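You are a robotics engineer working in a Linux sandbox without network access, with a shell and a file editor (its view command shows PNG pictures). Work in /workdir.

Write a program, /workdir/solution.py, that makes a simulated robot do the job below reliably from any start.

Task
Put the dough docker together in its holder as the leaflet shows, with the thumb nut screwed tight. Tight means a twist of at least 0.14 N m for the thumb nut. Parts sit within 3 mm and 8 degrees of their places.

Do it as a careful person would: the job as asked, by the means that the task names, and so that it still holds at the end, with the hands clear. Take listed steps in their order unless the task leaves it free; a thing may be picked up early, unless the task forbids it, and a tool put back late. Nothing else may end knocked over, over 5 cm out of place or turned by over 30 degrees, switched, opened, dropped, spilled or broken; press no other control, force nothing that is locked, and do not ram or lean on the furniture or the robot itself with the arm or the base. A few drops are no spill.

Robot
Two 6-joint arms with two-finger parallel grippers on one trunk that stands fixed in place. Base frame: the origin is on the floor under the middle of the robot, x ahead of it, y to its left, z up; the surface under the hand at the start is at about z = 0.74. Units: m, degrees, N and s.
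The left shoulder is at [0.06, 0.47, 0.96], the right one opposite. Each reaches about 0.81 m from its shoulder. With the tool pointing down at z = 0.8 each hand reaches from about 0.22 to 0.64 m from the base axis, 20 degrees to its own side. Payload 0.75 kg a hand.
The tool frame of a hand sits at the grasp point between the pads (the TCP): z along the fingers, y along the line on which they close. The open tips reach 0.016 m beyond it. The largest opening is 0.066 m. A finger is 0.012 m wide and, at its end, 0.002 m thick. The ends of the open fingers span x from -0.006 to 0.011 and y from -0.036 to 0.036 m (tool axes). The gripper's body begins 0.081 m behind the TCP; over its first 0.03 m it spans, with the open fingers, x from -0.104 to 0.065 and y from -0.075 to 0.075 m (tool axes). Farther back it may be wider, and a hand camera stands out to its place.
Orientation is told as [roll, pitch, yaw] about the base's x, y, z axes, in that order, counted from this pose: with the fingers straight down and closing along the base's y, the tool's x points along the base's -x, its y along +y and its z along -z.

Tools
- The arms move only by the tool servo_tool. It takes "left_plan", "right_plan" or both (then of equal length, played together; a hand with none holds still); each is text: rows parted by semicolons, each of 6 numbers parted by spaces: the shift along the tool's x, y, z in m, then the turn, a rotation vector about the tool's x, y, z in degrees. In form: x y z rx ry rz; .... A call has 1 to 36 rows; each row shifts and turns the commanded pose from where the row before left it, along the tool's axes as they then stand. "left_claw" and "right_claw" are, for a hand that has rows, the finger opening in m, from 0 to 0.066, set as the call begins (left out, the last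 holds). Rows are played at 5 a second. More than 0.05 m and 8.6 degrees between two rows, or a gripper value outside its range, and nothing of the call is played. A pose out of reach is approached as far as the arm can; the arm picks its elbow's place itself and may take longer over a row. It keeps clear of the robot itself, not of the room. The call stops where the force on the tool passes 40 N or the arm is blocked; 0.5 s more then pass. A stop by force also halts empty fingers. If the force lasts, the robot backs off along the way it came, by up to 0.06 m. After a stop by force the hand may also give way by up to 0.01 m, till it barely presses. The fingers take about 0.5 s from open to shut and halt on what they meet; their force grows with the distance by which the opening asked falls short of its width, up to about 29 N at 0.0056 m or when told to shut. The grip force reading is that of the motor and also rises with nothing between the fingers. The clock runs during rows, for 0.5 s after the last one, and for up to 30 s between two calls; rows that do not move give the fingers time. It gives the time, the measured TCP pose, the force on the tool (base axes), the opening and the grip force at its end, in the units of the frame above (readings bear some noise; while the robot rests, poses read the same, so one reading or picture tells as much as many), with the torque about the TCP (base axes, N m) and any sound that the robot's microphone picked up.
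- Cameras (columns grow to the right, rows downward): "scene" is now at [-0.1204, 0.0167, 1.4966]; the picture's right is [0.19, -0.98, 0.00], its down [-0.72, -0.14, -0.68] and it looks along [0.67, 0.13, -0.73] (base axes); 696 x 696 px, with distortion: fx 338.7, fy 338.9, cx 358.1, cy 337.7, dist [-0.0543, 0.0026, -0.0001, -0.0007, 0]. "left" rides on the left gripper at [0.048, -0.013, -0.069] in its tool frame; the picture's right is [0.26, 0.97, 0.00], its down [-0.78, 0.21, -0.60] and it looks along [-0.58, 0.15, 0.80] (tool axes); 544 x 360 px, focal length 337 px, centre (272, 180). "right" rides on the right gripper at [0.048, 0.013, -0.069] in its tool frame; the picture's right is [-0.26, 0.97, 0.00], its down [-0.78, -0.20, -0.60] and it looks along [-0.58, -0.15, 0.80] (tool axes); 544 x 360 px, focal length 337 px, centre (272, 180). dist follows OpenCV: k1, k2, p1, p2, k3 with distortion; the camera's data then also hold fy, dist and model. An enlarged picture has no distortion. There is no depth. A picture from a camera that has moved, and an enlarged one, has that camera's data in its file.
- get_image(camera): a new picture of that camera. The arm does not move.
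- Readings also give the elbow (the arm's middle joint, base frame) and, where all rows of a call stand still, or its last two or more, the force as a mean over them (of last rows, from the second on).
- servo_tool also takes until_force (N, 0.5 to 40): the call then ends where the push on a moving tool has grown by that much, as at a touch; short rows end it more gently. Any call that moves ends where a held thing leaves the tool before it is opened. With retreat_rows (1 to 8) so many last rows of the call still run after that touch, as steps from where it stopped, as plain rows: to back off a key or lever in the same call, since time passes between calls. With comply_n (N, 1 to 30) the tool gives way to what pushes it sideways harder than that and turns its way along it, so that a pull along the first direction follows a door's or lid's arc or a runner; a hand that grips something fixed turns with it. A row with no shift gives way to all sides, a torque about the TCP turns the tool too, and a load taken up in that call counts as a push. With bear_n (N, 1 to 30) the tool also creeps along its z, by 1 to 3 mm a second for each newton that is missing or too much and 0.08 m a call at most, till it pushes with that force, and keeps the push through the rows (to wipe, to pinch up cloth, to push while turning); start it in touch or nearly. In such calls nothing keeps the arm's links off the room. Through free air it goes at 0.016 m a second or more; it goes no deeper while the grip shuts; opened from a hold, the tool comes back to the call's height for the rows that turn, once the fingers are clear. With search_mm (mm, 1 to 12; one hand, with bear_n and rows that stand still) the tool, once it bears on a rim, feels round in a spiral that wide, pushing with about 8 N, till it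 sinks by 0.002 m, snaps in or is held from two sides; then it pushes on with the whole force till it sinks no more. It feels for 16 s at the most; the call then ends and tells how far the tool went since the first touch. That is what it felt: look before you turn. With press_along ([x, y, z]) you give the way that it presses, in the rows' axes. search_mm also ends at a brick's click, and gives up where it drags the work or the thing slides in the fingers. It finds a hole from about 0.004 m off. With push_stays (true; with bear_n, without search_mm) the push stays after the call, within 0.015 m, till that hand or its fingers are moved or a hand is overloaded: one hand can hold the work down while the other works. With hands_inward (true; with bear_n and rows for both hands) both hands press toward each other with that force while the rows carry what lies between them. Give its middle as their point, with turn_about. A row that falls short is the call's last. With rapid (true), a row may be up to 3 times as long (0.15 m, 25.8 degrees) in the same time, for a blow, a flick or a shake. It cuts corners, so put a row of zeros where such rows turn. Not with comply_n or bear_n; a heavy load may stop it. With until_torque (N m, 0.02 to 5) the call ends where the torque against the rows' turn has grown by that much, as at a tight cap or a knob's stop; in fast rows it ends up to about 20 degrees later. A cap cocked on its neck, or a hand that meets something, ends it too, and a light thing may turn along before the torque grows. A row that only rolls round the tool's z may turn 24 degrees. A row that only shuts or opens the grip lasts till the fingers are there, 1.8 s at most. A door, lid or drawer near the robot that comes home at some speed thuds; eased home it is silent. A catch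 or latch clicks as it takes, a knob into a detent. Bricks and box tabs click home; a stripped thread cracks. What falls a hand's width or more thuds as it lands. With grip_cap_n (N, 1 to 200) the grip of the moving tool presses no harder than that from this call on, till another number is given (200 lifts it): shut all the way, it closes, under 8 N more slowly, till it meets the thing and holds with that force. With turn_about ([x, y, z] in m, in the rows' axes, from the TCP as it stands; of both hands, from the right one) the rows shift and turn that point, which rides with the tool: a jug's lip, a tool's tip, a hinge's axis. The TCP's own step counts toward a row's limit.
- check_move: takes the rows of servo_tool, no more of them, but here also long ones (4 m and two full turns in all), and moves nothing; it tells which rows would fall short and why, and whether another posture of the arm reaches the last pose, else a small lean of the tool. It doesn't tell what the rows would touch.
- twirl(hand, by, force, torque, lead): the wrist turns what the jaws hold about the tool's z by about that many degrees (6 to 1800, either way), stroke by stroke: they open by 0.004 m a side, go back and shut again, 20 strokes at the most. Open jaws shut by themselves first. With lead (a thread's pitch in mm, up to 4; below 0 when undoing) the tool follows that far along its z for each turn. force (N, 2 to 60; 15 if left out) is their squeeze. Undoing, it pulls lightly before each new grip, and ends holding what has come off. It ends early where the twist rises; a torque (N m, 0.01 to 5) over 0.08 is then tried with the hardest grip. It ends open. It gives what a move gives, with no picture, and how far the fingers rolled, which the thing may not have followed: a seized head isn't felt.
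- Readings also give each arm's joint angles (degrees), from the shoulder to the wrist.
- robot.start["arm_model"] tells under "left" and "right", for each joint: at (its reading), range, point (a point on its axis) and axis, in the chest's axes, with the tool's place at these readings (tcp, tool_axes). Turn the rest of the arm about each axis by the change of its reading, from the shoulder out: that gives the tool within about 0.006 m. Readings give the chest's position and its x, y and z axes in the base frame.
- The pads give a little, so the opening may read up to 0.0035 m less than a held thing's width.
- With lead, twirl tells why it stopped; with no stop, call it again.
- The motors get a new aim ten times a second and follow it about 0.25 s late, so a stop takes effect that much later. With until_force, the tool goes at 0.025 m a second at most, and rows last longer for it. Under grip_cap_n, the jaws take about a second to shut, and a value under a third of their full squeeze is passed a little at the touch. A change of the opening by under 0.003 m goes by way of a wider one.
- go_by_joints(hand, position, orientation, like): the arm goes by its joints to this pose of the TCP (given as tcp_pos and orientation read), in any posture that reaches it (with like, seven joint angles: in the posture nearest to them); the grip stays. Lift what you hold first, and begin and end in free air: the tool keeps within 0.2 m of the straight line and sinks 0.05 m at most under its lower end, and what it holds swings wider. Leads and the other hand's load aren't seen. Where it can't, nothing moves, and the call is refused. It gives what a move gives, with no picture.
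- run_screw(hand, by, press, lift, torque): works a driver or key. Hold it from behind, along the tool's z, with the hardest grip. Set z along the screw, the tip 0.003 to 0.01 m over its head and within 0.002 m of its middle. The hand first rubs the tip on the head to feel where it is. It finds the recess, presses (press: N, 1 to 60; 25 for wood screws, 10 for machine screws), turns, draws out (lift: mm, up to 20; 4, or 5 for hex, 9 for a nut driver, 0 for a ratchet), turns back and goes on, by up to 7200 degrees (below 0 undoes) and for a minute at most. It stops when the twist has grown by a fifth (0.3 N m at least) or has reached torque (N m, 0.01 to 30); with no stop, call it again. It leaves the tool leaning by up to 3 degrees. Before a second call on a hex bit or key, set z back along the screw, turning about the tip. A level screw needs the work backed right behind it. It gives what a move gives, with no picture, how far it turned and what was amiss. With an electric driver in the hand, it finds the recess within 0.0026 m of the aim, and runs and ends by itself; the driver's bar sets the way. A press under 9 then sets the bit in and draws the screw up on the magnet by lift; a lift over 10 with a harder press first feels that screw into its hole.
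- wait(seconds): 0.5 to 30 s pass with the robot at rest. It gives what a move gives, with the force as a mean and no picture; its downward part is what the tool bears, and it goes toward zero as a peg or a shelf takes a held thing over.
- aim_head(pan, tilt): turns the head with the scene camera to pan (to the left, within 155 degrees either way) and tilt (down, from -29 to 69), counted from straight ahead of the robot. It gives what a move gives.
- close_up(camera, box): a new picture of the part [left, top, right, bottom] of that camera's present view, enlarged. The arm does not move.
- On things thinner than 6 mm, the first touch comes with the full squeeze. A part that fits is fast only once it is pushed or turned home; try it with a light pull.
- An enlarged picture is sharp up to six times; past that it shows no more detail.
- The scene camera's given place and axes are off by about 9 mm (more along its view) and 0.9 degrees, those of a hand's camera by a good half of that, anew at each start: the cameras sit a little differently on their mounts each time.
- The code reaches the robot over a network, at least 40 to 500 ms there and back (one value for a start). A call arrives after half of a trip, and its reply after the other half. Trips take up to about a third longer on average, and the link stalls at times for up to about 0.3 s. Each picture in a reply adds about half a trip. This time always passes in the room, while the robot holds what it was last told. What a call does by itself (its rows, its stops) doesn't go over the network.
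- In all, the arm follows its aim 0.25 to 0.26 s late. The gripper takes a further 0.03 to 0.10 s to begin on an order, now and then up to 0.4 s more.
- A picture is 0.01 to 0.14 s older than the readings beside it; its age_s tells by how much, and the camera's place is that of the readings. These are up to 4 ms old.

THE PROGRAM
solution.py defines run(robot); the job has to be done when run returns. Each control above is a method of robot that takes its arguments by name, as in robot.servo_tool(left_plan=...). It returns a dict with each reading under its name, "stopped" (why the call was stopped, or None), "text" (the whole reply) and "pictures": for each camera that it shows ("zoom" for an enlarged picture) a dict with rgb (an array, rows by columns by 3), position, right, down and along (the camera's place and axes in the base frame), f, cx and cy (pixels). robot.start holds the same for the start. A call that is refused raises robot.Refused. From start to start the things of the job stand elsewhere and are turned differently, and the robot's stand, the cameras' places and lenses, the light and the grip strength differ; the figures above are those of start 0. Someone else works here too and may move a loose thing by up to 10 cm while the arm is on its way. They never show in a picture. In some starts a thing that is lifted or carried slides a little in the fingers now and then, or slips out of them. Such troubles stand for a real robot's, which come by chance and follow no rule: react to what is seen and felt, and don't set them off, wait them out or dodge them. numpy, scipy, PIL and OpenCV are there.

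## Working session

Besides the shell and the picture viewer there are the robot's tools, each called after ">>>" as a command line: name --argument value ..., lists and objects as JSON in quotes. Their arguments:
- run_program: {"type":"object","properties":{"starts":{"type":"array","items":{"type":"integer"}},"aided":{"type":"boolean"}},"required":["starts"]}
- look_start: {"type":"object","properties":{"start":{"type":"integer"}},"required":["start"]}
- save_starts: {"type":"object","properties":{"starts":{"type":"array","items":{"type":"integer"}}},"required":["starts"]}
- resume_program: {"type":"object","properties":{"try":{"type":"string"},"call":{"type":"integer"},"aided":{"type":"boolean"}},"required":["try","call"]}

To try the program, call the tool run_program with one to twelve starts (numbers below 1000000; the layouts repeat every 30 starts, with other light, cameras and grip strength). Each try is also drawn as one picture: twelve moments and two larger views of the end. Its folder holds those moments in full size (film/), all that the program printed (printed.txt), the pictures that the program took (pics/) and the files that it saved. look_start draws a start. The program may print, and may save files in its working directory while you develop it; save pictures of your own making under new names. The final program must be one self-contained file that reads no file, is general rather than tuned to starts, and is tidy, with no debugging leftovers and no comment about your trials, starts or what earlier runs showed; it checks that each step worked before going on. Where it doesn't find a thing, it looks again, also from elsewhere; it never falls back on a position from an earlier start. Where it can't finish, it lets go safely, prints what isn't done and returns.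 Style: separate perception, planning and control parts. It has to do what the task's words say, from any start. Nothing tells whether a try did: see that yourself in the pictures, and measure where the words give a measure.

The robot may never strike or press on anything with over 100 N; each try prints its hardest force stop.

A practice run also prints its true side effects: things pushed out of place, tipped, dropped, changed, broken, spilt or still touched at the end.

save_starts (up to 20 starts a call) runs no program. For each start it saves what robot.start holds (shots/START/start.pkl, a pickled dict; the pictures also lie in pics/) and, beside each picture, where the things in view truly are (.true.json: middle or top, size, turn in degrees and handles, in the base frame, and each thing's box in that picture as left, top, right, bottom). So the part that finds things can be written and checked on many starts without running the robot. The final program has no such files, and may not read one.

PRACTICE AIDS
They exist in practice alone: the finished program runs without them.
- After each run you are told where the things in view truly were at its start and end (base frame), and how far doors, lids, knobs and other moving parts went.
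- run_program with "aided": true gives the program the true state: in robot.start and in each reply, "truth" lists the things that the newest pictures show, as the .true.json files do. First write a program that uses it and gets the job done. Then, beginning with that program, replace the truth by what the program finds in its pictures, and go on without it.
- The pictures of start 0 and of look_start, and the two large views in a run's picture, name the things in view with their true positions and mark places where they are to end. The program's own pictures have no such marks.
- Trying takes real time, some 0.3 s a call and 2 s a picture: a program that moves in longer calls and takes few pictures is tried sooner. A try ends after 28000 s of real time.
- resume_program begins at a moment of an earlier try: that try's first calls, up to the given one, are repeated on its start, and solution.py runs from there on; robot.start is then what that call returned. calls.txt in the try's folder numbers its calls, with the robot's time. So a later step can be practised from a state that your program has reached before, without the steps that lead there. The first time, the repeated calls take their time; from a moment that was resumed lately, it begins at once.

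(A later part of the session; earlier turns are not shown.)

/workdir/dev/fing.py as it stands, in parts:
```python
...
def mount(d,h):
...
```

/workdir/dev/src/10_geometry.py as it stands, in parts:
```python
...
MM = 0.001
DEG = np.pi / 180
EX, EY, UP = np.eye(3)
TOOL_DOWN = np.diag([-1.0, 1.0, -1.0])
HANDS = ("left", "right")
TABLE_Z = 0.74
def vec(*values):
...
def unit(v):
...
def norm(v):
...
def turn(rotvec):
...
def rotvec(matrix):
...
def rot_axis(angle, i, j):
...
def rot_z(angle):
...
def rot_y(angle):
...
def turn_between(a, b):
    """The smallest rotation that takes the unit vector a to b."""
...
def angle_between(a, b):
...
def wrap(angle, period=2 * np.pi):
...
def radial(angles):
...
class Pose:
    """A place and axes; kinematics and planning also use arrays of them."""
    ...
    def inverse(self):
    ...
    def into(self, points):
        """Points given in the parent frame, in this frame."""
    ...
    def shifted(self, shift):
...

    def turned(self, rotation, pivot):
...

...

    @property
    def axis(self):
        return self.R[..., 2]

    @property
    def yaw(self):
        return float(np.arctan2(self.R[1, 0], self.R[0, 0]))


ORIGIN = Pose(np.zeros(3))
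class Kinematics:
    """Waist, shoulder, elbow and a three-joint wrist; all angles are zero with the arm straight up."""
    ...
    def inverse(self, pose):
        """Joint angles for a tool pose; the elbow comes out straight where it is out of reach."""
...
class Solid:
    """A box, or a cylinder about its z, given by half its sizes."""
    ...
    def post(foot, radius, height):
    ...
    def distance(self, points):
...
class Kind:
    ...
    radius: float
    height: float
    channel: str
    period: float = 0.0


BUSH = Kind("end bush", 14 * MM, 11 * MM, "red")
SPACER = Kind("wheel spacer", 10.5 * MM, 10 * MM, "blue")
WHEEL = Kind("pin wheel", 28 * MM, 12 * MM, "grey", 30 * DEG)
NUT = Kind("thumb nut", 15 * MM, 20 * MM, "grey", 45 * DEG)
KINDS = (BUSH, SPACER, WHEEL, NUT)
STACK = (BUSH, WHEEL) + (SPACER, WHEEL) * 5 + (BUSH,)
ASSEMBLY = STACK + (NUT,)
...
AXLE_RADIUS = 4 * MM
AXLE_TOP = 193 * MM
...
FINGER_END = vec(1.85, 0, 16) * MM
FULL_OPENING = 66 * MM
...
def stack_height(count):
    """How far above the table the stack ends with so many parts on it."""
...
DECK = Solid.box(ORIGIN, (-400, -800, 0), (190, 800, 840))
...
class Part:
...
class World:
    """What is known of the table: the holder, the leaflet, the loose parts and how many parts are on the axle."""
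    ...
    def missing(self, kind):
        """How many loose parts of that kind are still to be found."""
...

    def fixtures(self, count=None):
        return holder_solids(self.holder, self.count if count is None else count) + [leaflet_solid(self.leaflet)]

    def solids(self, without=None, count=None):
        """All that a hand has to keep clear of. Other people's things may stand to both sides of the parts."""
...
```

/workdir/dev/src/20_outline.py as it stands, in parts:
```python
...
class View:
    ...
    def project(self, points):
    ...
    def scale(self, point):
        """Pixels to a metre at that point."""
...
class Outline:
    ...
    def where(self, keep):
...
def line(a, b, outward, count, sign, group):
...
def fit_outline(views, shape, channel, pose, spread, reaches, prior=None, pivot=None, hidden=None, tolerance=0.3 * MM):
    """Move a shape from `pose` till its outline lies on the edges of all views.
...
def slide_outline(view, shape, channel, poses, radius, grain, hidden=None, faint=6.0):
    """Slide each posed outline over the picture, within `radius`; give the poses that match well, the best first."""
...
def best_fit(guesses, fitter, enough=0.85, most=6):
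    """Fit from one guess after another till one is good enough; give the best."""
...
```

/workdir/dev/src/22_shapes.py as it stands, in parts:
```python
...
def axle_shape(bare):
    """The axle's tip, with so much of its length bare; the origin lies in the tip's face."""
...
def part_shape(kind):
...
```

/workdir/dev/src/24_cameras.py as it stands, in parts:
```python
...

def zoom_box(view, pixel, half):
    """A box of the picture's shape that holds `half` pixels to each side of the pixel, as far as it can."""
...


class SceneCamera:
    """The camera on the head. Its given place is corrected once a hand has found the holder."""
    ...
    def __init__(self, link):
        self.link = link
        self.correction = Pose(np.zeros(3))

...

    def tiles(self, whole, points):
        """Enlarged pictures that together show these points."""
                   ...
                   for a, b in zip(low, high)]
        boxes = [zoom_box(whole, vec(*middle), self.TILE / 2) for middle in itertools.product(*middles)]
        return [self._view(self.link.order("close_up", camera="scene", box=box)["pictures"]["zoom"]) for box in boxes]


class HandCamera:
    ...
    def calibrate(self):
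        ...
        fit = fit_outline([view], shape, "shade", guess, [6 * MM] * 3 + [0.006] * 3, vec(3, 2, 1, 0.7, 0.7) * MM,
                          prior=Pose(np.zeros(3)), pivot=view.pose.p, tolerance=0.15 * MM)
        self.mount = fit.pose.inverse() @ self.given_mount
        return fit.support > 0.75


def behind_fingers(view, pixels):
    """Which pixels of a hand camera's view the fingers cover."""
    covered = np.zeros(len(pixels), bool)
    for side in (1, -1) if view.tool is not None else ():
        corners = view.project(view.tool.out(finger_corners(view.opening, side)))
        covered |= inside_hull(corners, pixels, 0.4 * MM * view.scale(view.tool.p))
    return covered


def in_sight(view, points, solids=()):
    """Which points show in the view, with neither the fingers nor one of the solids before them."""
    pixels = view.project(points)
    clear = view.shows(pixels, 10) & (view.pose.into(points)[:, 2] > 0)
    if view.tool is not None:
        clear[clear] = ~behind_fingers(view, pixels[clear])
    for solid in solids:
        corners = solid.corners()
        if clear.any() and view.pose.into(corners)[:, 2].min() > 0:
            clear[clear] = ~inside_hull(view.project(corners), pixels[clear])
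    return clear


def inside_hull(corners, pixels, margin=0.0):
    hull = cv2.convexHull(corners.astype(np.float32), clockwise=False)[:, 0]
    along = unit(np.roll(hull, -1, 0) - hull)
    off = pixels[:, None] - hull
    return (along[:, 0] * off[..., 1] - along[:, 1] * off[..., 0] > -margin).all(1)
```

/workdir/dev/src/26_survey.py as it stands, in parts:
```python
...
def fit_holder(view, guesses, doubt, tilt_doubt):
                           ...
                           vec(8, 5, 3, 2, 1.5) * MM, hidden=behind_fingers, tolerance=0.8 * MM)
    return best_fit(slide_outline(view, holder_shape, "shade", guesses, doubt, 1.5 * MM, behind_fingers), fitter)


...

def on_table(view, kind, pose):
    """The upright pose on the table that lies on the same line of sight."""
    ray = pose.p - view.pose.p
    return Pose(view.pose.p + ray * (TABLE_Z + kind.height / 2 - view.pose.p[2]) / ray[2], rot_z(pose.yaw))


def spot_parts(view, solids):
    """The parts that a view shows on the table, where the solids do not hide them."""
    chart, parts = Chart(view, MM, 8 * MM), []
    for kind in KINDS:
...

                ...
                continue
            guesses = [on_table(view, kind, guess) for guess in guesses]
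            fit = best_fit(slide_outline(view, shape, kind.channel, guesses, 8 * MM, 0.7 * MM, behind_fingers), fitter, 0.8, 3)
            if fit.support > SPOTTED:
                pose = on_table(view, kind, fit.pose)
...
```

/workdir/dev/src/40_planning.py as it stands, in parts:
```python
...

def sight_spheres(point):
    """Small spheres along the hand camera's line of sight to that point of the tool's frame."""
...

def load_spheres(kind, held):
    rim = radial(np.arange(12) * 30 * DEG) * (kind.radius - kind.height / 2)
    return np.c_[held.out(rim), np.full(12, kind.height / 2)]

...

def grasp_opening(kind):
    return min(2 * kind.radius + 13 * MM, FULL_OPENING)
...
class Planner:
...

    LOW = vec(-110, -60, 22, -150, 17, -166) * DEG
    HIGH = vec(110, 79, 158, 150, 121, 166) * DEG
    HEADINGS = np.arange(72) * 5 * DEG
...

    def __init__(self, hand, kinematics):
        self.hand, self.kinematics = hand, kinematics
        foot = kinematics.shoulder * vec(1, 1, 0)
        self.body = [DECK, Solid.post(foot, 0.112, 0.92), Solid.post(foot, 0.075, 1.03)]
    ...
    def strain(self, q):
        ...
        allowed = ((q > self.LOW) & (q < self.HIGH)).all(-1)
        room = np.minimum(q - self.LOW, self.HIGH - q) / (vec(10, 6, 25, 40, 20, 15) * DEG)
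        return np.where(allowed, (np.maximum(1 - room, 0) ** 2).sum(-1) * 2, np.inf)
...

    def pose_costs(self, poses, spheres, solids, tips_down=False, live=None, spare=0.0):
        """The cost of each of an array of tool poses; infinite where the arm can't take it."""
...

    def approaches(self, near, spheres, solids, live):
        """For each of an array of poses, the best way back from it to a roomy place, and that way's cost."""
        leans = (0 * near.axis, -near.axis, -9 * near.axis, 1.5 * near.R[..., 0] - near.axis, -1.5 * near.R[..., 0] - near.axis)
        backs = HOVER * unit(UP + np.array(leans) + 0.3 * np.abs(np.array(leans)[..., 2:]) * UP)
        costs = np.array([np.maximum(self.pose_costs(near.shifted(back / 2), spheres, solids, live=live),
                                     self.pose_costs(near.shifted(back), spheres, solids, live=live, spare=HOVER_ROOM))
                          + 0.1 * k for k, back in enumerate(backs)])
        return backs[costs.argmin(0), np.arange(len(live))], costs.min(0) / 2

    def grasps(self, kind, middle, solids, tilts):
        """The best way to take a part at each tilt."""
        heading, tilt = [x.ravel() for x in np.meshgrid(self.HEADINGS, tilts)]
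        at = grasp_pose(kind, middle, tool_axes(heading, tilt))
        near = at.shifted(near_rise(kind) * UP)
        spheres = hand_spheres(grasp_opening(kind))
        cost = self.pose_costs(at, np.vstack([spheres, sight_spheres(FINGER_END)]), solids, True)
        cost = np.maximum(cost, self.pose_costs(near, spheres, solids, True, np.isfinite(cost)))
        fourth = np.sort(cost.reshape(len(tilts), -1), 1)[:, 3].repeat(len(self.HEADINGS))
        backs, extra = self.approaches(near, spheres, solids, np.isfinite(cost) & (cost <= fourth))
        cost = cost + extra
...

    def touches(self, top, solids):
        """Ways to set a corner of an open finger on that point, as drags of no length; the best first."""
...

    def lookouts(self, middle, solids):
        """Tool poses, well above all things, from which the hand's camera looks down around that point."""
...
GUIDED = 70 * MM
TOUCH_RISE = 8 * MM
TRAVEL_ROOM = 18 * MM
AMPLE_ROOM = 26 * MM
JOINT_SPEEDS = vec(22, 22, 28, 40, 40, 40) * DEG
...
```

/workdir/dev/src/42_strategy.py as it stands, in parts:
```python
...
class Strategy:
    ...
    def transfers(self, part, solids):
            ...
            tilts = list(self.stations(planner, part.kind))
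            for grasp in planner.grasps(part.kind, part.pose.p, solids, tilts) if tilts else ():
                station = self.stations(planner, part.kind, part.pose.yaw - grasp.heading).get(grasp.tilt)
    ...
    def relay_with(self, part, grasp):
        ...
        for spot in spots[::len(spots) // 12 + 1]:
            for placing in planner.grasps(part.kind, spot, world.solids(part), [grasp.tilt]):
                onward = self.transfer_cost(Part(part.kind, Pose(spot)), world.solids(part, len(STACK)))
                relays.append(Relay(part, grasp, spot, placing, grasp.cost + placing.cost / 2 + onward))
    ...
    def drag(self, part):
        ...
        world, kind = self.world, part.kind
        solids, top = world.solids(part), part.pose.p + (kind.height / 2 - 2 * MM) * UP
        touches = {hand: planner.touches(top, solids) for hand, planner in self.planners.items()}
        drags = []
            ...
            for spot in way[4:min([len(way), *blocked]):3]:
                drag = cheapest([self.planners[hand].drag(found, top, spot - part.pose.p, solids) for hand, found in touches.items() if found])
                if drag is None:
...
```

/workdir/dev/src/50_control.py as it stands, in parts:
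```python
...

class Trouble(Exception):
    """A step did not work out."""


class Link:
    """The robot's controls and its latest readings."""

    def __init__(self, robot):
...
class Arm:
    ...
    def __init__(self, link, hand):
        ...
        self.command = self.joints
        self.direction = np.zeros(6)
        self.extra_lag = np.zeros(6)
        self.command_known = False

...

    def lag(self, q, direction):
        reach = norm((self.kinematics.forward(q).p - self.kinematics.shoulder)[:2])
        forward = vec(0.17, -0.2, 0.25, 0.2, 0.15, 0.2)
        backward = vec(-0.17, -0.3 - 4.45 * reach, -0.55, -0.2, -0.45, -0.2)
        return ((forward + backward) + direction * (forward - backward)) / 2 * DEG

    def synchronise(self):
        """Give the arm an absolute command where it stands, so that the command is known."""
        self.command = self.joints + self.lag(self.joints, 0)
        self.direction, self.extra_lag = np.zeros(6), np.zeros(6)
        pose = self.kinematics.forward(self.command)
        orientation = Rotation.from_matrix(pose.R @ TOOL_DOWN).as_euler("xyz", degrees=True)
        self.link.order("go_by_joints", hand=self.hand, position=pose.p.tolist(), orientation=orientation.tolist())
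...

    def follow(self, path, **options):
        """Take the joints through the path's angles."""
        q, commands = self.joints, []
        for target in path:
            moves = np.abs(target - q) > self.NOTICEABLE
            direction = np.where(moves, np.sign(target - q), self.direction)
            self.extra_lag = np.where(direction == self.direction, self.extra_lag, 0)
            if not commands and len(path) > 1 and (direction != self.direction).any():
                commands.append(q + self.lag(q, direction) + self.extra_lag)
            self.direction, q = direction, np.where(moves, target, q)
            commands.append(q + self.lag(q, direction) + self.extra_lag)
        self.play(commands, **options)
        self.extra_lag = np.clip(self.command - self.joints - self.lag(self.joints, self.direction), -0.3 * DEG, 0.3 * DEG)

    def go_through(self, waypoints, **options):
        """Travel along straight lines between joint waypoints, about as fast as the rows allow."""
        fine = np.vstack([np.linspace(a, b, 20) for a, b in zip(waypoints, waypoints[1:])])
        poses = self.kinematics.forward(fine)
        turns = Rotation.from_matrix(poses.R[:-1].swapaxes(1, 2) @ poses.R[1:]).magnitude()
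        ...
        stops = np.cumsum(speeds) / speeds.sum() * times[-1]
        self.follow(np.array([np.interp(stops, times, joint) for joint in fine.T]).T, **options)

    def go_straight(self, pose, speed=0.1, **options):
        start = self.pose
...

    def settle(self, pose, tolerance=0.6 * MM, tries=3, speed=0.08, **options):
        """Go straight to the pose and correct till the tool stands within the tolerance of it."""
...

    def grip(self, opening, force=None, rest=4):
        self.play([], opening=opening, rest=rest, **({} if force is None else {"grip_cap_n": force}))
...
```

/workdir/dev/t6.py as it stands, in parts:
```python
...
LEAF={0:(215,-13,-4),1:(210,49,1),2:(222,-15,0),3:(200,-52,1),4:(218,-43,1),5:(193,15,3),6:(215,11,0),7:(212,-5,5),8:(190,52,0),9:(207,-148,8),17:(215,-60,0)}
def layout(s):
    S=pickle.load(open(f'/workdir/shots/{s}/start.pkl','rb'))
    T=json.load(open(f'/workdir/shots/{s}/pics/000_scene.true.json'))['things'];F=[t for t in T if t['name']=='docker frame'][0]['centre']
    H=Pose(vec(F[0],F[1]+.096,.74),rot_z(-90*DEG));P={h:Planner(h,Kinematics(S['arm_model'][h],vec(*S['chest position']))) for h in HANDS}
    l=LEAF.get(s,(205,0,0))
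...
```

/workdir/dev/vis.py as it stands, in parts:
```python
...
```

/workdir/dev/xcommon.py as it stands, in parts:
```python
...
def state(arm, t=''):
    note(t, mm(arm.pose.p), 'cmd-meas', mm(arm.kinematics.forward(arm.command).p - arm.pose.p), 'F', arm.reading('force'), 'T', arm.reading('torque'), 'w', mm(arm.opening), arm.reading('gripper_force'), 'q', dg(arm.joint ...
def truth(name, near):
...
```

```bash
cd /workdir; cat > /tmp/v5.py <<'E'
__name__='x';exec(open('/workdir/dev/t6.py').read())
rng=np.random.default_rng(0)
def best(P,top,solids,opening,sight,minel):
    P.LOW=P.LOW.copy();P.LOW[2]=minel*DEG
    out=[]
    for side in(1,-1):
        sp=hand_spheres(opening)
        if sight: sp=np.vstack([sp,sight_spheres(FINGER_END+side*opening/2*EY)])
        A=rng.uniform((-180,-60,-60),(180,60,60),(4000,3))*DEG
        for it,sd in enumerate((8,4,2,0)):
            R=rot_z(A[:,0])@rot_axis(A[:,1],1,2)@rot_y(A[:,2])@TOOL_DOWN
            c=FINGER_END+vec(4.9*MM,opening/2+MM,0)*np.c_[-np.sign(R[:,2,0]),np.full(len(A),side),np.zeros(len(A))]
            q=P.kinematics.inverse(Pose(top-(R@c[...,None])[...,0],R));ok=np.flatnonzero(np.isfinite(P.strain(q))&(np.abs(R[:,2,0])>.2)&(R[:,2,2]<-.5))
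            if not len(ok): break
            room=P.clearance(q[ok],sp,solids);o=ok[np.argsort(-room)[:30]];r=(round(room.max()/MM,1),side,*dg(A[o[0]]).round().astype(int).tolist(),round(q[o[0],2]/DEG))
            A=np.vstack([A[o],(A[o]+rng.normal(size=(15,len(o),3))*sd*DEG).reshape(-1,3)])
        if len(ok): out.append(r)
    return max(out,default=None)
for s,u,v in[(15,38,63),(13,109,58),(2,132,73),(6,122,49),(3,57,81),(4,71,98)]:
    W,S=layout(s);p=min(W.parts,key=lambda x:norm(W.holder.into(x.pose.p)[:2]-vec(u,v)*MM));top=p.pose.p+(p.kind.height/2-.002)*UP
    print(s,u,v)
    for opening,sight,minel in[(.066,1,22),(.066,0,22),(.066,1,12),(0,1,22),(.033,1,22)]:
        print('   ',opening,sight,minel,[best(P,top,W.solids(p),opening,sight,minel) for P in S.planners.values()])
E
time python3 /tmp/v5.py | sed 's/np.float64//g'
```

```text
15 38 63
    0.066 1 22 [((4.6), 1, 69, -33, 44, 35), ((-14.7), -1, 25, 4, -51, 37)]
    0.066 0 22 [((3.8), 1, 70, -33, 44, 36), ((-14.0), -1, 14, 17, -54, 38)]
    0.066 1 12 [((5.0), 1, 71, -32, 44, 35), ((-13.9), -1, 26, 3, -52, 37)]
    0 1 22 [((3.3), -1, -93, 5, -52, 37), ((-15.8), 1, 75, -51, -30, 45)]
    0.033 1 22 [((3.4), 1, 70, -23, 38, 32), ((-17.8), -1, 27, -4, -52, 39)]
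13 109 58
    0.066 1 22 [((-13.8), -1, -80, 18, -56, 39), ((4.7), 1, 155, -26, -28, 27)]
    0.066 0 22 [((-14.5), 1, -42, 10, -56, 41), ((4.8), 1, 154, -25, -28, 27)]
    0.066 1 12 [((-13.2), -1, -81, 19, -54, 38), ((4.7), 1, 148, -26, -33, 29)]
    0 1 22 [((-15.7), -1, -81, 48, -33, 43), ((6.5), 1, 137, -16, -42, 33)]
    0.033 1 22 [((-15.1), 1, -60, 27, -44, 41), ((5.7), 1, 144, -22, -36, 32)]
2 132 73
    0.066 1 22 [((5.0), 1, 90, 0, 35, 29), ((0.3), 1, 86, -12, -57, 40)]
    0.066 0 22 [((4.9), 1, 90, 0, 37, 31), ((-1.1), 1, 97, -24, -52, 37)]
    0.066 1 12 [((5.0), 1, 92, 0, 35, 31), ((0.2), 1, 88, -16, -57, 40)]
    0 1 22 [((6.4), 1, -36, -35, -15, 33), ((2.6), 1, 101, -17, -51, 38)]
    0.033 1 22 [((5.7), 1, 51, -22, 34, 30), ((2.8), 1, 97, -19, -52, 37)]
6 122 49
    0.066 1 22 [((5.4), 1, 61, -9, 37, 31), ((4.0), 1, 111, -5, -54, 39)]
    0.066 0 22 [((5.4), 1, 67, -5, 40, 32), ((3.4), 1, 138, -34, -49, 37)]
    0.066 1 12 [((5.4), -1, -115, 6, -41, 31), ((3.8), 1, 112, -7, -54, 39)]
    0 1 22 [((7.1), -1, -134, 13, -44, 34), ((7.0), 1, 132, -13, -45, 38)]
    0.033 1 22 [((6.1), -1, -131, 19, -47, 35), ((6.2), 1, 123, -11, -50, 37)]
3 57 81
    0.066 1 22 [((6.4), 1, 48, -43, 25, 31), ((7.0), 1, 81, 0, -32, 32)]
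    0.066 0 22 [((6.4), 1, 45, -43, 23, 31), ((7.0), 1, 83, -2, -29, 26)]
    0.066 1 12 [((6.5), 1, 48, -42, 25, 31), ((7.0), 1, 83, -1, -30, 26)]
    0 1 22 [((7.2), 1, 147, 36, 28, 34), ((8.3), -1, 40, 28, -17, 28)]
    0.033 1 22 [((6.3), -1, 146, 42, 29, 35), ((5.2), -1, -34, 37, 29, 32)]
4 71 98
    0.066 1 22 [None, ((5.5), 1, 64, -2, -27, 26)]
    0.066 0 22 [None, ((5.5), 1, 64, 0, -30, 30)]
    0.066 1 12 [None, ((5.5), 1, 66, 0, -30, 27)]
    0 1 22 [None, ((5.9), 1, 31, 24, -19, 27)]
    0.033 1 22 [None, ((6.0), -1, -32, 40, 19, 31)]
real	0m10.360s
user	0m10.101s
sys	0m0.431s
```

```bash
cd /workdir; python3 - <<'E'
p='dev/src/40_planning.py';s=open(p).read()
a=s.index('    def touches(');b=s.index('    def lookouts')
s=s[:a]+'''    def touches(self, top, side, solids):
        """Ways to set a corner of one open finger on that point, as drags of no length."""
        spheres = hand_spheres(FULL_OPENING)
        with_sight = np.vstack([spheres, sight_spheres(FINGER_END + side * FULL_OPENING / 2 * EY)])
        angles = self.random.uniform((-180, -55, -55), (180, 55, 55), (4000, 3)) * DEG
        for spread in (10, 5, 0):
            axes = rot_z(angles[:, 0]) @ rot_axis(angles[:, 1], 1, 2) @ rot_y(angles[:, 2]) @ TOOL_DOWN
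            rises = axes[:, 2]
            corners = FINGER_END + side * (FULL_OPENING / 2 + MM) * EY - 4.9 * MM * np.sign(rises[:, :1]) * EX
            pointed = (np.abs(rises[:, 0]) > 0.2) & (side * rises[:, 1] < 0.02) & (rises[:, 2] < -0.6)
            at = Pose(top - (axes @ corners[..., None])[..., 0], axes)
            cost = self.pose_costs(at, with_sight, solids, True, pointed, spare=-3 * spread * MM, slack=spread * MM)
            if spread:
                best = angles[np.argsort(cost)[:60]]
                angles = np.vstack([best + self.random.normal(size=best.shape) * spread * DEG * (k > 0) for k in range(10)])
        near = at.shifted(TOUCH_RISE * UP)
        cost = np.maximum(cost, self.pose_costs(near, spheres, solids, True, np.isfinite(cost)))
        backs, extra = self.approaches(near, spheres, solids, np.isfinite(cost))
        cost = cost + extra
        return [Drag(self.hand, axes[i], corners[i], backs[i], np.zeros(3), cost[i])
                for i in np.argsort(cost)[:100] if np.isfinite(cost[i])]

    def drag(self, touches, top, shift, solids):
        """The best of the touches for drawing a part by that shift and leaving it there, or None."""
        at = Pose(np.array([t.pose(top).p for t in touches]), np.array([t.axes for t in touches]))
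        worst = np.zeros(len(touches))
        for offset in [shift + HOVER / 2 * UP] + list(np.linspace(shift, 0 * shift, int(norm(shift) / 0.015) + 2)):
            worst = np.maximum(worst, self.pose_costs(at.shifted(offset), hand_spheres(FULL_OPENING), solids, True, np.isfinite(worst)))
        return cheapest(replace(touch, shift=shift, cost=(touch.cost + cost) / 2) for touch, cost in zip(touches, worst))

'''+s[b:]
s=s.replace('''live=None, spare=0.0):''','''live=None, spare=0.0):''')
s=s.replace('''            cost = self.pose_costs(at, with_sight, solids, True, pointed, spare=-3 * spread * MM, slack=spread * MM)
''','''            cost = self.pose_costs(at, with_sight - vec(0, 0, 0, spread * MM), solids, True, pointed, spread * MM)
''')
open(p,'w').write(s)
p='dev/src/42_strategy.py';s=open(p).read()
s=s.replace("touches = {hand: planner.touches(top, solids) for hand, planner in self.planners.items()}","touches = {hand: planner.touches(top, 1, solids) + planner.touches(top, -1, solids) for hand, planner in self.planners.items()}")
open(p,'w').write(s)
E
cat > dev/t15.py <<'E'
__name__='x';exec(open('/workdir/dev/t6.py').read())
rng=np.random.default_rng(int(sys.argv[1]));n=int(sys.argv[2]);bad=0;costs=[]
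for i in range(n):
    W,S=layout(0);W.holder=H=Pose(vec(rng.choice([.4,.45,.5]),rng.choice([-.13,-.03,.02,.02,.07,.12,.17]),.74),rot_z(-90*DEG));W.leaflet=Pose(H.p+vec(rng.uniform(.19,.23),rng.uniform(-.1,.05),0))
    k=[BUSH,SPACER,WHEEL,NUT][i%4];uv=vec(rng.uniform(-40,230),rng.uniform(35+k.radius/MM+1,140))
    part=Part(k,Pose(H.out(vec(*uv,k.height/2/MM)*MM)));W.parts=[part];line=[];worst=0
    for _ in range(4):
        m=S.tidying(part)
        if m is None: break
        worst=max(worst,m.cost)
        if isinstance(m,Drag): line.append('DRAG %s %s c%.1f'%(m.hand[0],mm(W.holder.R.T@m.shift)[:2],m.cost));part.pose=part.pose.shifted(m.shift)
        else: line.append('relay %s%d c%.1f'%(m.grasp.hand[0],round(m.grasp.tilt/DEG),m.cost));part.pose=Pose(m.spot)
    c=S.transfer_cost(part,W.solids(part,13));costs.append(max(worst,c))
    if max(c,worst)>6: print(H.p[:2],N[k],uv.round(),line,round(c,1),flush=True)
costs=np.array(costs);print('fail',np.isinf(costs).mean(),'>6',(costs>6).mean())
E
export OMP_NUM_THREADS=1; (python3 dev/t15.py 1 100 > /tmp/o1 2>&1 &  python3 dev/t6.py 2 3 4 6 9 13 14 15 17 19 | grep -v "^    .*N[0-9]" > /tmp/o2 2>&1; wait); cat /tmp/o1 /tmp/o2
```

```text
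[0.5  0.02] S [108.  49.] [] inf
[0.5  0.17] N [84. 57.] [] inf
[0.5  0.02] B [126.  53.] [] inf
[ 0.5  -0.03] W [42. 77.] [] inf
[0.5  0.02] W [ 55. 105.] [] inf
[ 0.5  -0.03] S [68. 79.] [] inf
fail 0.06 >6 0.06
2 [0.45 0.17] B[297.  77.] relay r10 c0.6 (0s) | S[132.  73.] DRAG l [-60.6  35. ] c7.7 (1s) | S[311. 207.] relay r40 c3.7 (1s) | B[195. 145.] relay r-40 c1.5 (0s) | N[61. 62.] DRAG l [-38.6  10.4] c1.1 (3s) | N[22.4 72.4] relay l20 c0.9 (0s) 
3 [0.45 0.02] W[57. 81.] DRAG r [96.6 25.9] c3.2 (2s) 
4 [ 0.5  -0.03] B[71. 98.] DRAG r [96.6 25.9] c3.8 (1s) | S[ 46. 145.] relay r-40 c2.7 (0s) 
6 [0.4  0.12] B[122.  49.] DRAG l [-28.3  28.3] c4.0 (1s) | B[93.7 77.3] relay l35 c1.2 (0s) | N[ -9. -57.] relay l-40 c0.8 (1s) 
9 [0.45 0.07] W[ 94. 117.] DRAG r [70. -0.] c1.4 (2s) 
13 [0.45 0.02] S[109.  58.] DRAG r [28.3 28.3] c4.9 (1s) | W[-19.  65.] DRAG l [-38.6  10.4] c0.5 (1s) 
14 [0.5  0.27] W[124.  84.] DRAG l [-38.6  10.4] c2.4 (1s) | W[85.4 94.4] relay l35 c1.3 (0s) | S[291. 117.] relay r-45 c3.5 (0s) | B[240.  49.] relay r-40 c2.1 (0s) 
15 [0.5  0.07] S[ 285. -115.] relay r5 c0.2 (0s) | S[286.   9.] relay r5 c0.1 (0s) | W[141. 121.] DRAG r [40. -0.] c1.9 (1s) | W[181. 121.] relay r-40 c0.9 (0s) | S[ 309. -189.] relay r5 c0.5 (0s) | N[313.  57.] relay r-5 c1.8 (0s) 
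17 [0.45 0.02] W[113.  70.] DRAG r [67.6 18.1] c1.5 (1s) | N[298.  38.] relay r0 c0.4 (1s) 
19 [0.45 0.12] B[-3. 51.] DRAG l [-20.   34.6] c1.0 (2s) | S[ 330. -117.] relay r0 c0.5 (0s) | S[189.  62.] relay r-40 c2.5 (0s) | N[345. -67.] relay r0 c0.1 (0s) 
```

```bash
cd /workdir; cat > /tmp/v6.py <<'E'
__name__='x';exec(open('/workdir/dev/t6.py').read())
for (x,y),k,uv in[((.5,.07),BUSH,(38,63)),((.5,.02),SPACER,(108,49)),((.5,.17),NUT,(84,57)),((.5,-.03),WHEEL,(42,77)),((.5,.02),WHEEL,(55,105)),((.5,-.03),SPACER,(68,79))]:
    W,S=layout(0);W.holder=H=Pose(vec(x,y,.74),rot_z(-90*DEG));W.leaflet=Pose(H.p+vec(.205,0,0));part=Part(k,Pose(H.out(vec(*uv,k.height/2/MM)*MM)));W.parts=[part]
    solids=W.solids(part);top=part.pose.p+(k.height/2-.002)*UP
    print(x,y,k.name,uv)
    for h,P in S.planners.items():
        T=P.touches(top,1,solids)+P.touches(top,-1,solids)
        if not T: print('  ',h,'no touch');continue
        reach=[]
        for a in range(0,360,30):
            d=0
            while d<.25 and P.drag(T,top,H.R@radial(np.array(a*DEG))*(d+.01),solids): d+=.01
            reach.append('%d:%d'%(a,d*1000))
        print('  ',h,len(T),round(min(t.cost for t in T),1),*reach)
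    if uv==(38,63) or uv==(42,77):
      for v in range(160,40,-20):
        print('   v',v,' '.join('%4s'%(lambda L:'%.0f%s'%(L[0].cost,L[0].hand[0]) if L else '-')(S.lifts(Part(k,Pose(H.out(vec(u,v,5)*MM))),solids)) for u in range(-100,280,20)))
E
time python3 /tmp/v6.py
```

```text
0.5 0.07 end bush (38, 63)
   left no touch
   right no touch
   v 160   0l   0l   1l   1l   2l   4l    -    -    -    -    -    -   6r   3r   1r   1r   0r   0r   0r
   v 140   0l   0l   0l   0l   1l   2l   4l    -    -    -    -    -   8r   2r   1r   0r   0r   0r   0r
   v 120   0l   0l   0l   0l   0l   1l   3l   9l    -    -    -    -    -   3r   1r   0r   0r   0r   0r
   v 100   0l   0l   0l   0l   0l   1l   4l    -    -    -    -    -    -    -   2r   1r   1r   0r   0r
   v 80   0l   0l   0l   0l   1l   2l   4l    -    -    -    -    -    -    -   1r   1r   1r   0r   0r
   v 60   0l   0l   0l   4l    -    -    -    -    -    -    -    -    -    -    -   4r   0r   0r   0r
0.5 0.02 wheel spacer (108, 49)
   left no touch
   right no touch
0.5 0.17 thumb nut (84, 57)
   left 2 7.5 0:0 30:0 60:0 90:0 120:0 150:20 180:30 210:0 240:0 270:0 300:0 330:0
   right no touch
0.5 -0.03 pin wheel (42, 77)
   left no touch
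   right 2 9.6 0:0 30:0 60:0 90:0 120:0 150:0 180:0 210:0 240:0 270:0 300:0 330:0
   v 160   4l    -    -    -    -    -    -    -   3r   2r   1r   1r   0r   0r   0r   0r   0r   0r   0r
   v 140   2l   4l    -    -    -    -    -   3r   1r   1r   1r   1r   0r   0r   0r   0r   0r   0r   0r
   v 120   1l   2l   3l   5l    -    -    -   9r   6r   4r   4r   3r   1r   1r   0r   0r   0r   0r   0r
   v 100   0l   0l   1l   3l   9l    -    -    -    -    -    -    -   3r   1r   1r   0r   0r   0r   0r
   v 80   0l   0l   1l    -    -    -    -    -    -    -    -    -    -   4r   2r   1r   0r   0r   0r
   v 60   0l   0l   1l    -    -    -    -    -    -    -    -    -    -    -    -   1r   0r   0r   0r
0.5 0.02 pin wheel (55, 105)
   left no touch
   right 5 8.7 0:10 30:50 60:0 90:0 120:0 150:0 180:0 210:0 240:0 270:0 300:0 330:0
0.5 -0.03 wheel spacer (68, 79)
   left no touch
   right no touch
real	0m10.981s
user	0m10.500s
sys	0m0.303s
```

```bash
cd /workdir; cat > /tmp/v5.py <<'E'
__name__='x';exec(open('/workdir/dev/t6.py').read())
rng=np.random.default_rng(0)
def best(P,top,solids,opening,sight,wide,low=.05):
    if wide: P.LOW=vec(-110,-60,12,-172,10,-172)*DEG;P.HIGH=vec(110,80.5,160,172,124,172)*DEG
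    else: P.LOW,P.HIGH=Planner.LOW,Planner.HIGH
    out=[]
    for side in(1,-1):
        sp=hand_spheres(opening);sp=sp[np.linalg.norm(sp[:,:3]-FINGER_END-side*opening/2*EY,axis=1)>.012] if 0 else sp
        if sight: sp=np.vstack([sp,sight_spheres(FINGER_END+side*opening/2*EY)])
        A=rng.uniform((-180,-70,-70),(180,70,70),(6000,3))*DEG
        for it,sd in enumerate((8,4,2,0)):
            R=rot_z(A[:,0])@rot_axis(A[:,1],1,2)@rot_y(A[:,2])@TOOL_DOWN
            c=FINGER_END+vec(4.9*MM,opening/2+MM,0)*np.c_[-np.sign(R[:,2,0]),np.full(len(A),side),np.zeros(len(A))]
            q=P.kinematics.inverse(Pose(top-(R@c[...,None])[...,0],R));ok=np.flatnonzero(np.isfinite(P.strain(q))&(np.abs(R[:,2,0])>.2)&(R[:,2,2]<-.4)&(side*R[:,2,1]*opening/.066<low))
            if not len(ok): break
            room=P.clearance(q[ok],sp,solids,True);o=ok[np.argsort(-room)[:30]];r='%5.1f s%d %s tot%d el%d'%(room.max()/MM,side,dg(A[o[0]]).round().astype(int).tolist(),np.arccos(-R[o[0],2,2])/DEG,round(q[o[0],2]/DEG))
            A=np.vstack([A[o],(A[o]+rng.normal(size=(15,len(o),3))*sd*DEG).reshape(-1,3)])
        if len(ok): out.append(r)
    return max(out,default=None,key=lambda r:float(r[:5]))
for (x,y),k,uv in[((.5,.07),BUSH,(38,63)),((.5,.02),SPACER,(108,49)),((.5,.17),NUT,(84,57)),((.5,-.03),WHEEL,(42,77)),((.5,.02),WHEEL,(55,105)),((.5,-.03),SPACER,(68,79))]:
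    W,S=layout(0);W.holder=H=Pose(vec(x,y,.74),rot_z(-90*DEG));W.leaflet=Pose(H.p+vec(.205,0,0));p=Part(k,Pose(H.out(vec(*uv,k.height/2/MM)*MM)));W.parts=[p];top=p.pose.p+(p.kind.height/2-.002)*UP
    print(x,y,k.name,uv)
    for opening,sight,wide in[(.066,1,0),(.066,0,0),(.066,1,1),(0,1,0),(0,0,1)]:
        print('   ',opening,sight,wide,[best(P,top,W.solids(p),opening,sight,wide) for P in S.planners.values()])
E
time python3 /tmp/v5.py | sed 's/np.float64//g'
```

```text
0.5 0.07 end bush (38, 63)
    0.066 1 0 ['  5.8 s1 [72, -31, 46] tot53 el35', '-14.2 s-1 [12, 18, -54] tot56 el38']
    0.066 0 0 ['  5.2 s1 [74, -31, 47] tot54 el36', '-11.0 s-1 [22, 8, -63] tot63 el44']
    0.066 1 1 ['  7.4 s1 [71, -30, 46] tot52 el32', '-13.4 s-1 [13, 17, -54] tot55 el37']
    0 1 0 ['  3.3 s-1 [-20, -45, -16] tot46 el35', '-15.9 s1 [71, -49, -34] tot56 el46']
    0 0 1 ['  4.8 s1 [-95, 4, -51] tot51 el34', '-15.9 s1 [71, -49, -35] tot57 el46']
0.5 0.02 wheel spacer (108, 49)
    0.066 1 0 [None, ' -8.6 s-1 [-8, 14, -62] tot63 el60']
    0.066 0 0 [None, ' -8.4 s-1 [-7, 15, -62] tot63 el61']
    0.066 1 1 ['-15.8 s1 [-57, 0, -54] tot54 el37', ' -8.2 s1 [154, -35, -24] tot41 el25']
    0 1 0 [None, ' -7.0 s1 [106, -11, -57] tot58 el43']
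    0 0 1 ['-19.9 s1 [171, 36, 44] tot54 el36', ' -4.3 s-1 [114, -15, -55] tot56 el37']
0.5 0.17 thumb nut (84, 57)
    0.066 1 0 ['  4.9 s1 [45, -46, 42] tot58 el36', None]
    0.066 0 0 ['  4.7 s1 [40, -44, 36] tot54 el33', '-46.3 s-1 [62, 6, -66] tot66 el44']
    0.066 1 1 ['  7.5 s1 [42, -45, 40] tot57 el32', '-28.8 s1 [-148, -24, 63] tot65 el39']
    0 1 0 ['  4.4 s1 [133, 45, 28] tot51 el36', None]
    0 0 1 ['  5.9 s-1 [133, 46, 27] tot51 el33', '-30.6 s-1 [79, -55, -45] tot66 el42']
0.5 -0.03 pin wheel (42, 77)
    0.066 1 0 [None, '  7.0 s-1 [-61, 34, 38] tot49 el33']
    0.066 0 0 [None, '  7.5 s-1 [-60, 34, 37] tot48 el32']
    0.066 1 1 ['-14.1 s-1 [147, 42, 56] tot65 el39', '  8.8 s-1 [-57, 34, 37] tot48 el29']
    0 1 0 [None, '  2.8 s-1 [36, 33, -22] tot38 el30']
    0 0 1 [None, '  4.0 s-1 [38, 32, -23] tot38 el28']
0.5 0.02 pin wheel (55, 105)
    0.066 1 0 [None, ' 10.0 s-1 [-63, 40, 23] tot45 el29']
    0.066 0 0 [None, ' 10.3 s-1 [-58, 40, 18] tot43 el29']
    0.066 1 1 [' -5.4 s-1 [-37, -2, -52] tot51 el34', ' 11.3 s1 [62, -1, -44] tot43 el29']
    0 1 0 [None, '  0.8 s-1 [28, 25, -30] tot38 el30']
    0 0 1 ['-13.4 s1 [-60, 13, -56] tot56 el37', '  2.6 s-1 [20, 31, -25] tot39 el27']
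0.5 -0.03 wheel spacer (68, 79)
    0.066 1 0 [None, '  3.2 s1 [78, 0, -33] tot32 el28']
    0.066 0 0 [None, '  3.4 s1 [75, 2, -34] tot33 el30']
    0.066 1 1 [None, '  4.4 s1 [76, 2, -33] tot32 el25']
    0 1 0 [None, ' -1.5 s1 [39, 20, -17] tot25 el26']
    0 0 1 [None, ' -0.2 s1 [39, 20, -17] tot25 el24']
real	0m8.793s
user	0m8.773s
sys	0m0.363s
```

```bash
cd /workdir
python3 - <<'E'
p='dev/src/40_planning.py';s=open(p).read()
a=s.index('    def approaches(');b=s.index('    def grasps(')
s=s[:a]+'''    def approaches(self, near, spheres, solids, live):
        """For each of an array of poses, the best way back from it to a roomy place, and that way's cost."""
        backs = HOVER * unit(np.vstack([UP] + [UP + lean * radial(np.arange(0, 360, 40) * DEG) for lean in (0.45, 1.2)]))
        index = np.flatnonzero(live)
        axes = np.repeat(near.R[index], len(backs), 0)
        halfway, hover = [Pose((near.p[index, None] + share * backs).reshape(-1, 3), axes) for share in (0.4, 1)]
        costs = self.pose_costs(halfway, spheres, solids)
        costs = np.maximum(costs, self.pose_costs(hover, spheres, solids, live=np.isfinite(costs), spare=HOVER_ROOM))
        costs = costs.reshape(len(index), len(backs)) + 1.5 * (1 - backs[:, 2] / HOVER)
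        choice, cost = np.zeros(len(live), int), np.full(len(live), np.inf)
        choice[index], cost[index] = costs.argmin(1), costs.min(1) / 2
        return backs[choice], cost

'''+s[b:]
s=s.replace("fourth = np.sort(cost.reshape(len(tilts), -1), 1)[:, 3].repeat(len(self.HEADINGS))","runner_up = np.sort(cost.reshape(len(tilts), -1), 1)[:, 1].repeat(len(self.HEADINGS))").replace("(cost <= fourth)","(cost <= runner_up)")
s=s.replace("(side * rises[:, 1] < 0.02) & (rises[:, 2] < -0.6)","(side * rises[:, 1] < 0.04) & (rises[:, 2] < -0.5)")
s=s.replace("backs, extra = self.approaches(near, spheres, solids, np.isfinite(cost))","backs, extra = self.approaches(near, spheres, solids, np.isfinite(cost) & (cost <= np.sort(cost)[50]))")
s=s.replace("for spread in (10, 5, 0):","for spread in (10, 5, 2.5, 0):")
s=s.replace("LOW = vec(-110, -60, 22, -150, 17, -166) * DEG","LOW = vec(-110, -60, 18, -150, 17, -168) * DEG").replace("HIGH = vec(110, 79, 158, 150, 121, 166) * DEG","HIGH = vec(110, 79.5, 158, 150, 122, 168) * DEG")
s=s.replace("vec(10, 6, 25, 40, 20, 15) * DEG","vec(10, 6, 30, 40, 20, 16) * DEG")
open(p,'w').write(s)
E
export OMP_NUM_THREADS=1; python3 /tmp/v6.py | grep -v "^   v"
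```

```text
0.5 0.07 end bush (38, 63)
   left 57 3.4 0:10 30:10 60:10 90:10 120:30 150:119 180:220 210:30 240:10 270:0 300:0 330:0
   right no touch
0.5 0.02 wheel spacer (108, 49)
   left no touch
   right no touch
0.5 0.17 thumb nut (84, 57)
   left 51 4.6 0:10 30:10 60:10 90:10 120:10 150:50 180:250 210:10 240:0 270:0 300:0 330:10
   right no touch
0.5 -0.03 pin wheel (42, 77)
   left no touch
   right 73 5.5 0:0 30:30 60:30 90:20 120:0 150:0 180:0 210:0 240:0 270:0 300:0 330:0
0.5 0.02 pin wheel (55, 105)
   left no touch
   right 101 4.2 0:20 30:129 60:20 90:10 120:0 150:10 180:10 210:10 240:0 270:0 300:0 330:0
0.5 -0.03 wheel spacer (68, 79)
   left no touch
   right 5 8.3 0:0 30:0 60:0 90:0 120:0 150:0 180:0 210:0 240:0 270:0 300:0 330:0
```

```bash
cd /workdir; python3 - <<'E'
# ---------------- planning: camera-aware approaches, reach, guide depth
p='dev/src/40_planning.py';s=open(p).read()
a=s.index('def sight_spheres');b=s.index('def load_spheres');s=s[:a]+s[b:]
s=s.replace('''    def __init__(self, hand, kinematics):
        self.hand, self.kinematics = hand, kinematics
''','''    def __init__(self, hand, kinematics, camera_mount):
        self.hand, self.kinematics, self.camera_mount = hand, kinematics, camera_mount
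''')
s=s.replace('''    def approaches(self, near, spheres, solids, live):''','''    def sight_costs(self, poses, part, solids, live):
        """A cost for each pose from which the hand's camera would see the part badly."""
        axes = poses.R[live]
        eye = poses.p[live] + axes @ self.camera_mount.p
        local = ((part.pose.p - eye)[:, None] @ axes @ self.camera_mount.R)[:, 0]
        outside = ((np.abs(local[:, :2]) + part.kind.radius + 6 * MM) / local[:, 2:] - FIELD_OF_VIEW).max(1)
        shares = np.linspace(0.15, 0.8, 9)
        points = eye[:, None] + shares[:, None] * (part.pose.p - eye)[:, None]
        near = [solid for solid in solids if solid.distance(part.pose.p.copy()) < 0.13] or solids
        gaps = np.min([solid.distance(points) for solid in near], 0)
        cost = np.zeros(len(live))
        cost[live] = 20 * np.maximum(outside, 0) + 3 * np.clip(1 - gaps / (shares * part.kind.radius), 0, 2).max(1) ** 2
        return cost

    def approaches(self, near, part, spheres, solids, live):''')
s=s.replace('''        costs = costs.reshape(len(index), len(backs)) + 1.5 * (1 - backs[:, 2] / HOVER)
''','''        costs = (costs + self.sight_costs(hover, part, solids, np.isfinite(costs))).reshape(len(index), len(backs))
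        costs += 1 - backs[:, 2] / HOVER + np.abs(near.R[index, :, 1] @ backs.T) / HOVER
''')
s=s.replace('''    def grasps(self, kind, middle, solids, tilts):
        """The best way to take a part at each tilt."""
''','''    def grasps(self, part, solids, tilts):
        """The best way to take a part at each tilt."""
        kind = part.kind
''').replace("at = grasp_pose(kind, middle, tool_axes(heading, tilt))\n        near","at = grasp_pose(kind, part.pose.p, tool_axes(heading, tilt))\n        near")
s=s.replace('''        cost = self.pose_costs(at, np.vstack([spheres, sight_spheres(FINGER_END)]), solids, True)
        cost = np.maximum(cost, self.pose_costs(near, spheres, solids, True, np.isfinite(cost)))
''','''        cost = self.pose_costs(at, spheres, solids, True)
        cost = np.maximum(cost, self.pose_costs(near, spheres, solids, True, np.isfinite(cost)))
        cost += self.sight_costs(near, part, solids, np.isfinite(cost))
''').replace("self.approaches(near, spheres, solids,","self.approaches(near, part, spheres, solids,")
s=s.replace('''    def touches(self, top, side, solids):
        """Ways to set a corner of one open finger on that point, as drags of no length."""
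        spheres = hand_spheres(FULL_OPENING)
        with_sight = np.vstack([spheres, sight_spheres(FINGER_END + side * FULL_OPENING / 2 * EY)])
''','''    def touches(self, part, side, solids):
        """Ways to set a corner of one open finger on the part's middle, as drags of no length."""
        spheres, top = hand_spheres(FULL_OPENING), touch_point(part)
''').replace('''            cost = self.pose_costs(at, with_sight - vec(0, 0, 0, spread * MM), solids, True, pointed, spread * MM)
''','''            cost = self.pose_costs(at, spheres - vec(0, 0, 0, spread * MM), solids, True, pointed, spread * MM)
            cost += self.sight_costs(at, part, solids, np.isfinite(cost)) / 2
''')
s=s.replace("def drag(self, touches, top, shift, solids):","def drag(self, part, touches, shift, solids):").replace("t.pose(top).p for t in touches","t.pose(touch_point(part)).p for t in touches")
s=s.replace('''def grasp_opening(kind):''','''def touch_point(part):
    return part.pose.p + (part.kind.height / 2 - (0 if part.kind is NUT else 2 * MM)) * UP


def grasp_opening(kind):''')
s=s.replace('''    def lookouts(''','''    def guided_depth(self, seat, room, solids):
        """How far, up to `room`, the hand can go down the axle with a part."""
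        depths = np.linspace(min(room, GUIDED), 18 * MM, 8)
        poses = Pose(seat.p - depths[:, None] * UP, np.broadcast_to(seat.R, (8, 3, 3)))
        q = self.kinematics.inverse(poses)
        clear = (self.clearance(q, hand_spheres(FULL_OPENING), solids) > MM) & np.isfinite(self.strain(q))
        return depths[clear.argmax() if clear.any() else -1]

    def within_reach(self, pose):
        """The pose, leant about the fingertips as little as keeps the elbow bent."""
        pivot = pose.out(FINGER_END)
        for _ in range(16):
            q = self.kinematics.inverse(pose)
            if q[2] > self.LOW[2] - 2 * DEG and q[1] < self.HIGH[1]:
                break
            pose = pose.turned(turn(0.5 * DEG * unit(np.cross(self.kinematics.shoulder - pivot, pose.axis))), pivot)
        return pose

    def lookouts(''')
s=s.replace("TOUCH_RISE = 8 * MM\n","TOUCH_RISE = 8 * MM\nFIELD_OF_VIEW = vec(0.8, 0.53)\n")
open(p,'w').write(s)

p='dev/src/42_strategy.py';s=open(p).read()
s=s.replace("planner.grasps(part.kind, part.pose.p, solids,","planner.grasps(part, solids,")
s=s.replace('''            for placing in planner.grasps(part.kind, spot, world.solids(part), [grasp.tilt]):
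                onward = self.transfer_cost(Part(part.kind, Pose(spot)), world.solids(part, len(STACK)))''','''            placed = Part(part.kind, Pose(spot))
            for placing in planner.grasps(placed, world.solids(part), [grasp.tilt]):
                onward = self.transfer_cost(placed, world.solids(part, len(STACK)))''')
s=s.replace('''        solids, top = world.solids(part), part.pose.p + (kind.height / 2 - 2 * MM) * UP
''','''        solids = world.solids(part)
''').replace("planner.touches(top, 1, solids) + planner.touches(top, -1, solids)","planner.touches(part, 1, solids) + planner.touches(part, -1, solids)").replace(".drag(found, top, spot - part.pose.p, solids)",".drag(part, found, spot - part.pose.p, solids)")
open(p,'w').write(s)
p='dev/t6.py';s=open(p).read()
s=s.replace("Planner(h,Kinematics(S['arm_model'][h],vec(*S['chest position'])))","Planner(h,Kinematics(S['arm_model'][h],vec(*S['chest position'])),mount(S,h))").replace("def layout(s):","""def mount(S,h):
    class Rb: start=S
    l=Link(Rb());return HandCamera(l,Arm(l,h)).mount
def layout(s):""")
open(p,'w').write(s)

# ---------------- control
p='dev/src/50_control.py';s=open(p).read()
s=s.replace('''        self.extra_lag = np.zeros(6)
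        self.command_known''','''        self.friction = vec((0.17, -0.2, 0.25, 0.2, 0.15, 0.2), (-0.17, -0.3, -0.55, -0.2, -0.45, -0.2)) * DEG
        self.command_known''')
a=s.index('    def lag(');b=s.index('    def synchronise')
s=s[:a]+'''    def lag(self, q, direction):
        """By how much each joint trails its command when it has moved in that direction."""
        reach = norm((self.kinematics.forward(q).p - self.kinematics.shoulder)[:2])
        forward, backward = self.friction[0], self.friction[1] - vec(0, 4.45 * DEG * reach, 0, 0, 0, 0)
        return (forward + backward + direction * (forward - backward)) / 2

    def learn_friction(self):
        """After a move through free air, trim the lag to what the joints show."""
        surprise = np.clip(self.command - self.joints - self.lag(self.joints, self.direction), -0.4 * DEG, 0.4 * DEG)
        self.friction += 0.2 * surprise * vec(self.direction > 0, self.direction < 0) * (self.travelled > 1.5 * DEG)

'''+s[b:]
s=s.replace("self.direction, self.extra_lag = np.zeros(6), np.zeros(6)\n        pose","self.direction = np.zeros(6)\n        pose")
s=s.replace("        self.direction = np.zeros(6)\n        self.friction","        self.direction, self.travelled = np.zeros(6), np.zeros(6)\n        self.friction")
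a=s.index('    def follow(');b=s.index('    def go_through')
s=s[:a]+'''    def follow(self, path, **options):
        """Take the joints through the path's angles."""
        q, commands = self.joints, []
        extra = self.command - q - self.lag(q, self.direction)
        self.travelled = np.zeros(6)
        for target in path:
            moves = np.abs(target - q) > self.NOTICEABLE
            direction = np.where(moves, np.sign(target - q), self.direction)
            onward = direction == self.direction
            self.travelled = self.travelled * onward + moves * np.abs(target - q)
            extra = extra * onward * np.exp(-np.abs(target - q) / (3 * DEG))
            if not commands and len(path) > 1 and not onward.all():
                commands.append(q + self.lag(q, direction) + extra)
            self.direction, q = direction, np.where(moves, target, q)
            commands.append(q + self.lag(q, direction) + extra)
        self.play(commands, **options)

'''+s[b:]
s=s.replace('''        self.follow(np.array([np.interp(stops, times, joint) for joint in fine.T]).T, **options)
''','''        self.follow(np.array([np.interp(stops, times, joint) for joint in fine.T]).T, **options)
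        self.learn_friction()
''')
a=s.index('    def settle(');b=s.index('    def grip(')
s=s[:a]+'''    def nudge(self, pose, point):
        """Make up a small miss of a point of the tool with the outer joints, which take finer steps."""
        q = self.joints
        here, probes = self.kinematics.forward(q), self.kinematics.forward(q + 1e-4 * np.eye(6)[2:])
        shifts = (probes.p + probes.R @ point - here.out(point)) / 1e-4
        turns = rotvec(probes.R @ here.R.T) / 1e-4
        lever = 0.01
        miss = np.r_[pose.out(point) - here.out(point), lever * rotvec(pose.R @ here.R.T)]
        self.follow([q + np.r_[0, 0, np.linalg.lstsq(np.c_[shifts, lever * turns].T, miss, rcond=None)[0]]], rest=1)

    def settle(self, pose, tolerance, point=FINGER_END, speed=0.08, tries=3):
        """Go straight to the pose and correct till that point of the tool is within the tolerance; give its miss."""
        self.go_straight(pose, speed, rest=1)
        self.learn_friction()
        for _ in range(tries):
            miss = norm(self.pose.out(point) - pose.out(point))
            note("   miss", mm(self.pose.out(point) - pose.out(point)), "F", self.reading("force"))  #DEV
            if miss < tolerance or self.push > TOUCHING:
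                break
            if miss < 4 * MM:
                self.nudge(pose, point)
            else:
                self.go_straight(pose, speed, rest=1)
        return self.pose.out(point) - pose.out(point)

'''+s[b:]
s=s.replace('''    def lag(self, q''','''    @property
    def push(self):
        """The upward force on the tool."""
        return self.reading("force")[2]

    def lag(self, q''')
s=s.replace('''class Trouble(Exception):''','''TOUCHING = 7.0


class Trouble(Exception):''')
open(p,'w').write(s)

# ---------------- perception: close looks
p='dev/src/24_cameras.py';s=open(p).read()
s=s.replace("self.correction = Pose(np.zeros(3))","self.correction = ORIGIN").replace("prior=Pose(np.zeros(3))","prior=ORIGIN")
s=s.replace('''    def tiles(self, whole, points):''','''    def close(self, whole, pixel, half):
        return self._view(self.link.order("close_up", camera="scene", box=zoom_box(whole, pixel, half))["pictures"]["zoom"])

    def tiles(self, whole, points):''')
s=s.replace('''        boxes = [zoom_box(whole, vec(*middle), self.TILE / 2) for middle in itertools.product(*middles)]
        return [self._view(self.link.order("close_up", camera="scene", box=box)["pictures"]["zoom"]) for box in boxes]
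''','''        return [self.close(whole, vec(*middle), self.TILE / 2) for middle in itertools.product(*middles)]
''')
s=s.replace('''        return fit.support > 0.75

''','''        return fit.support > 0.7

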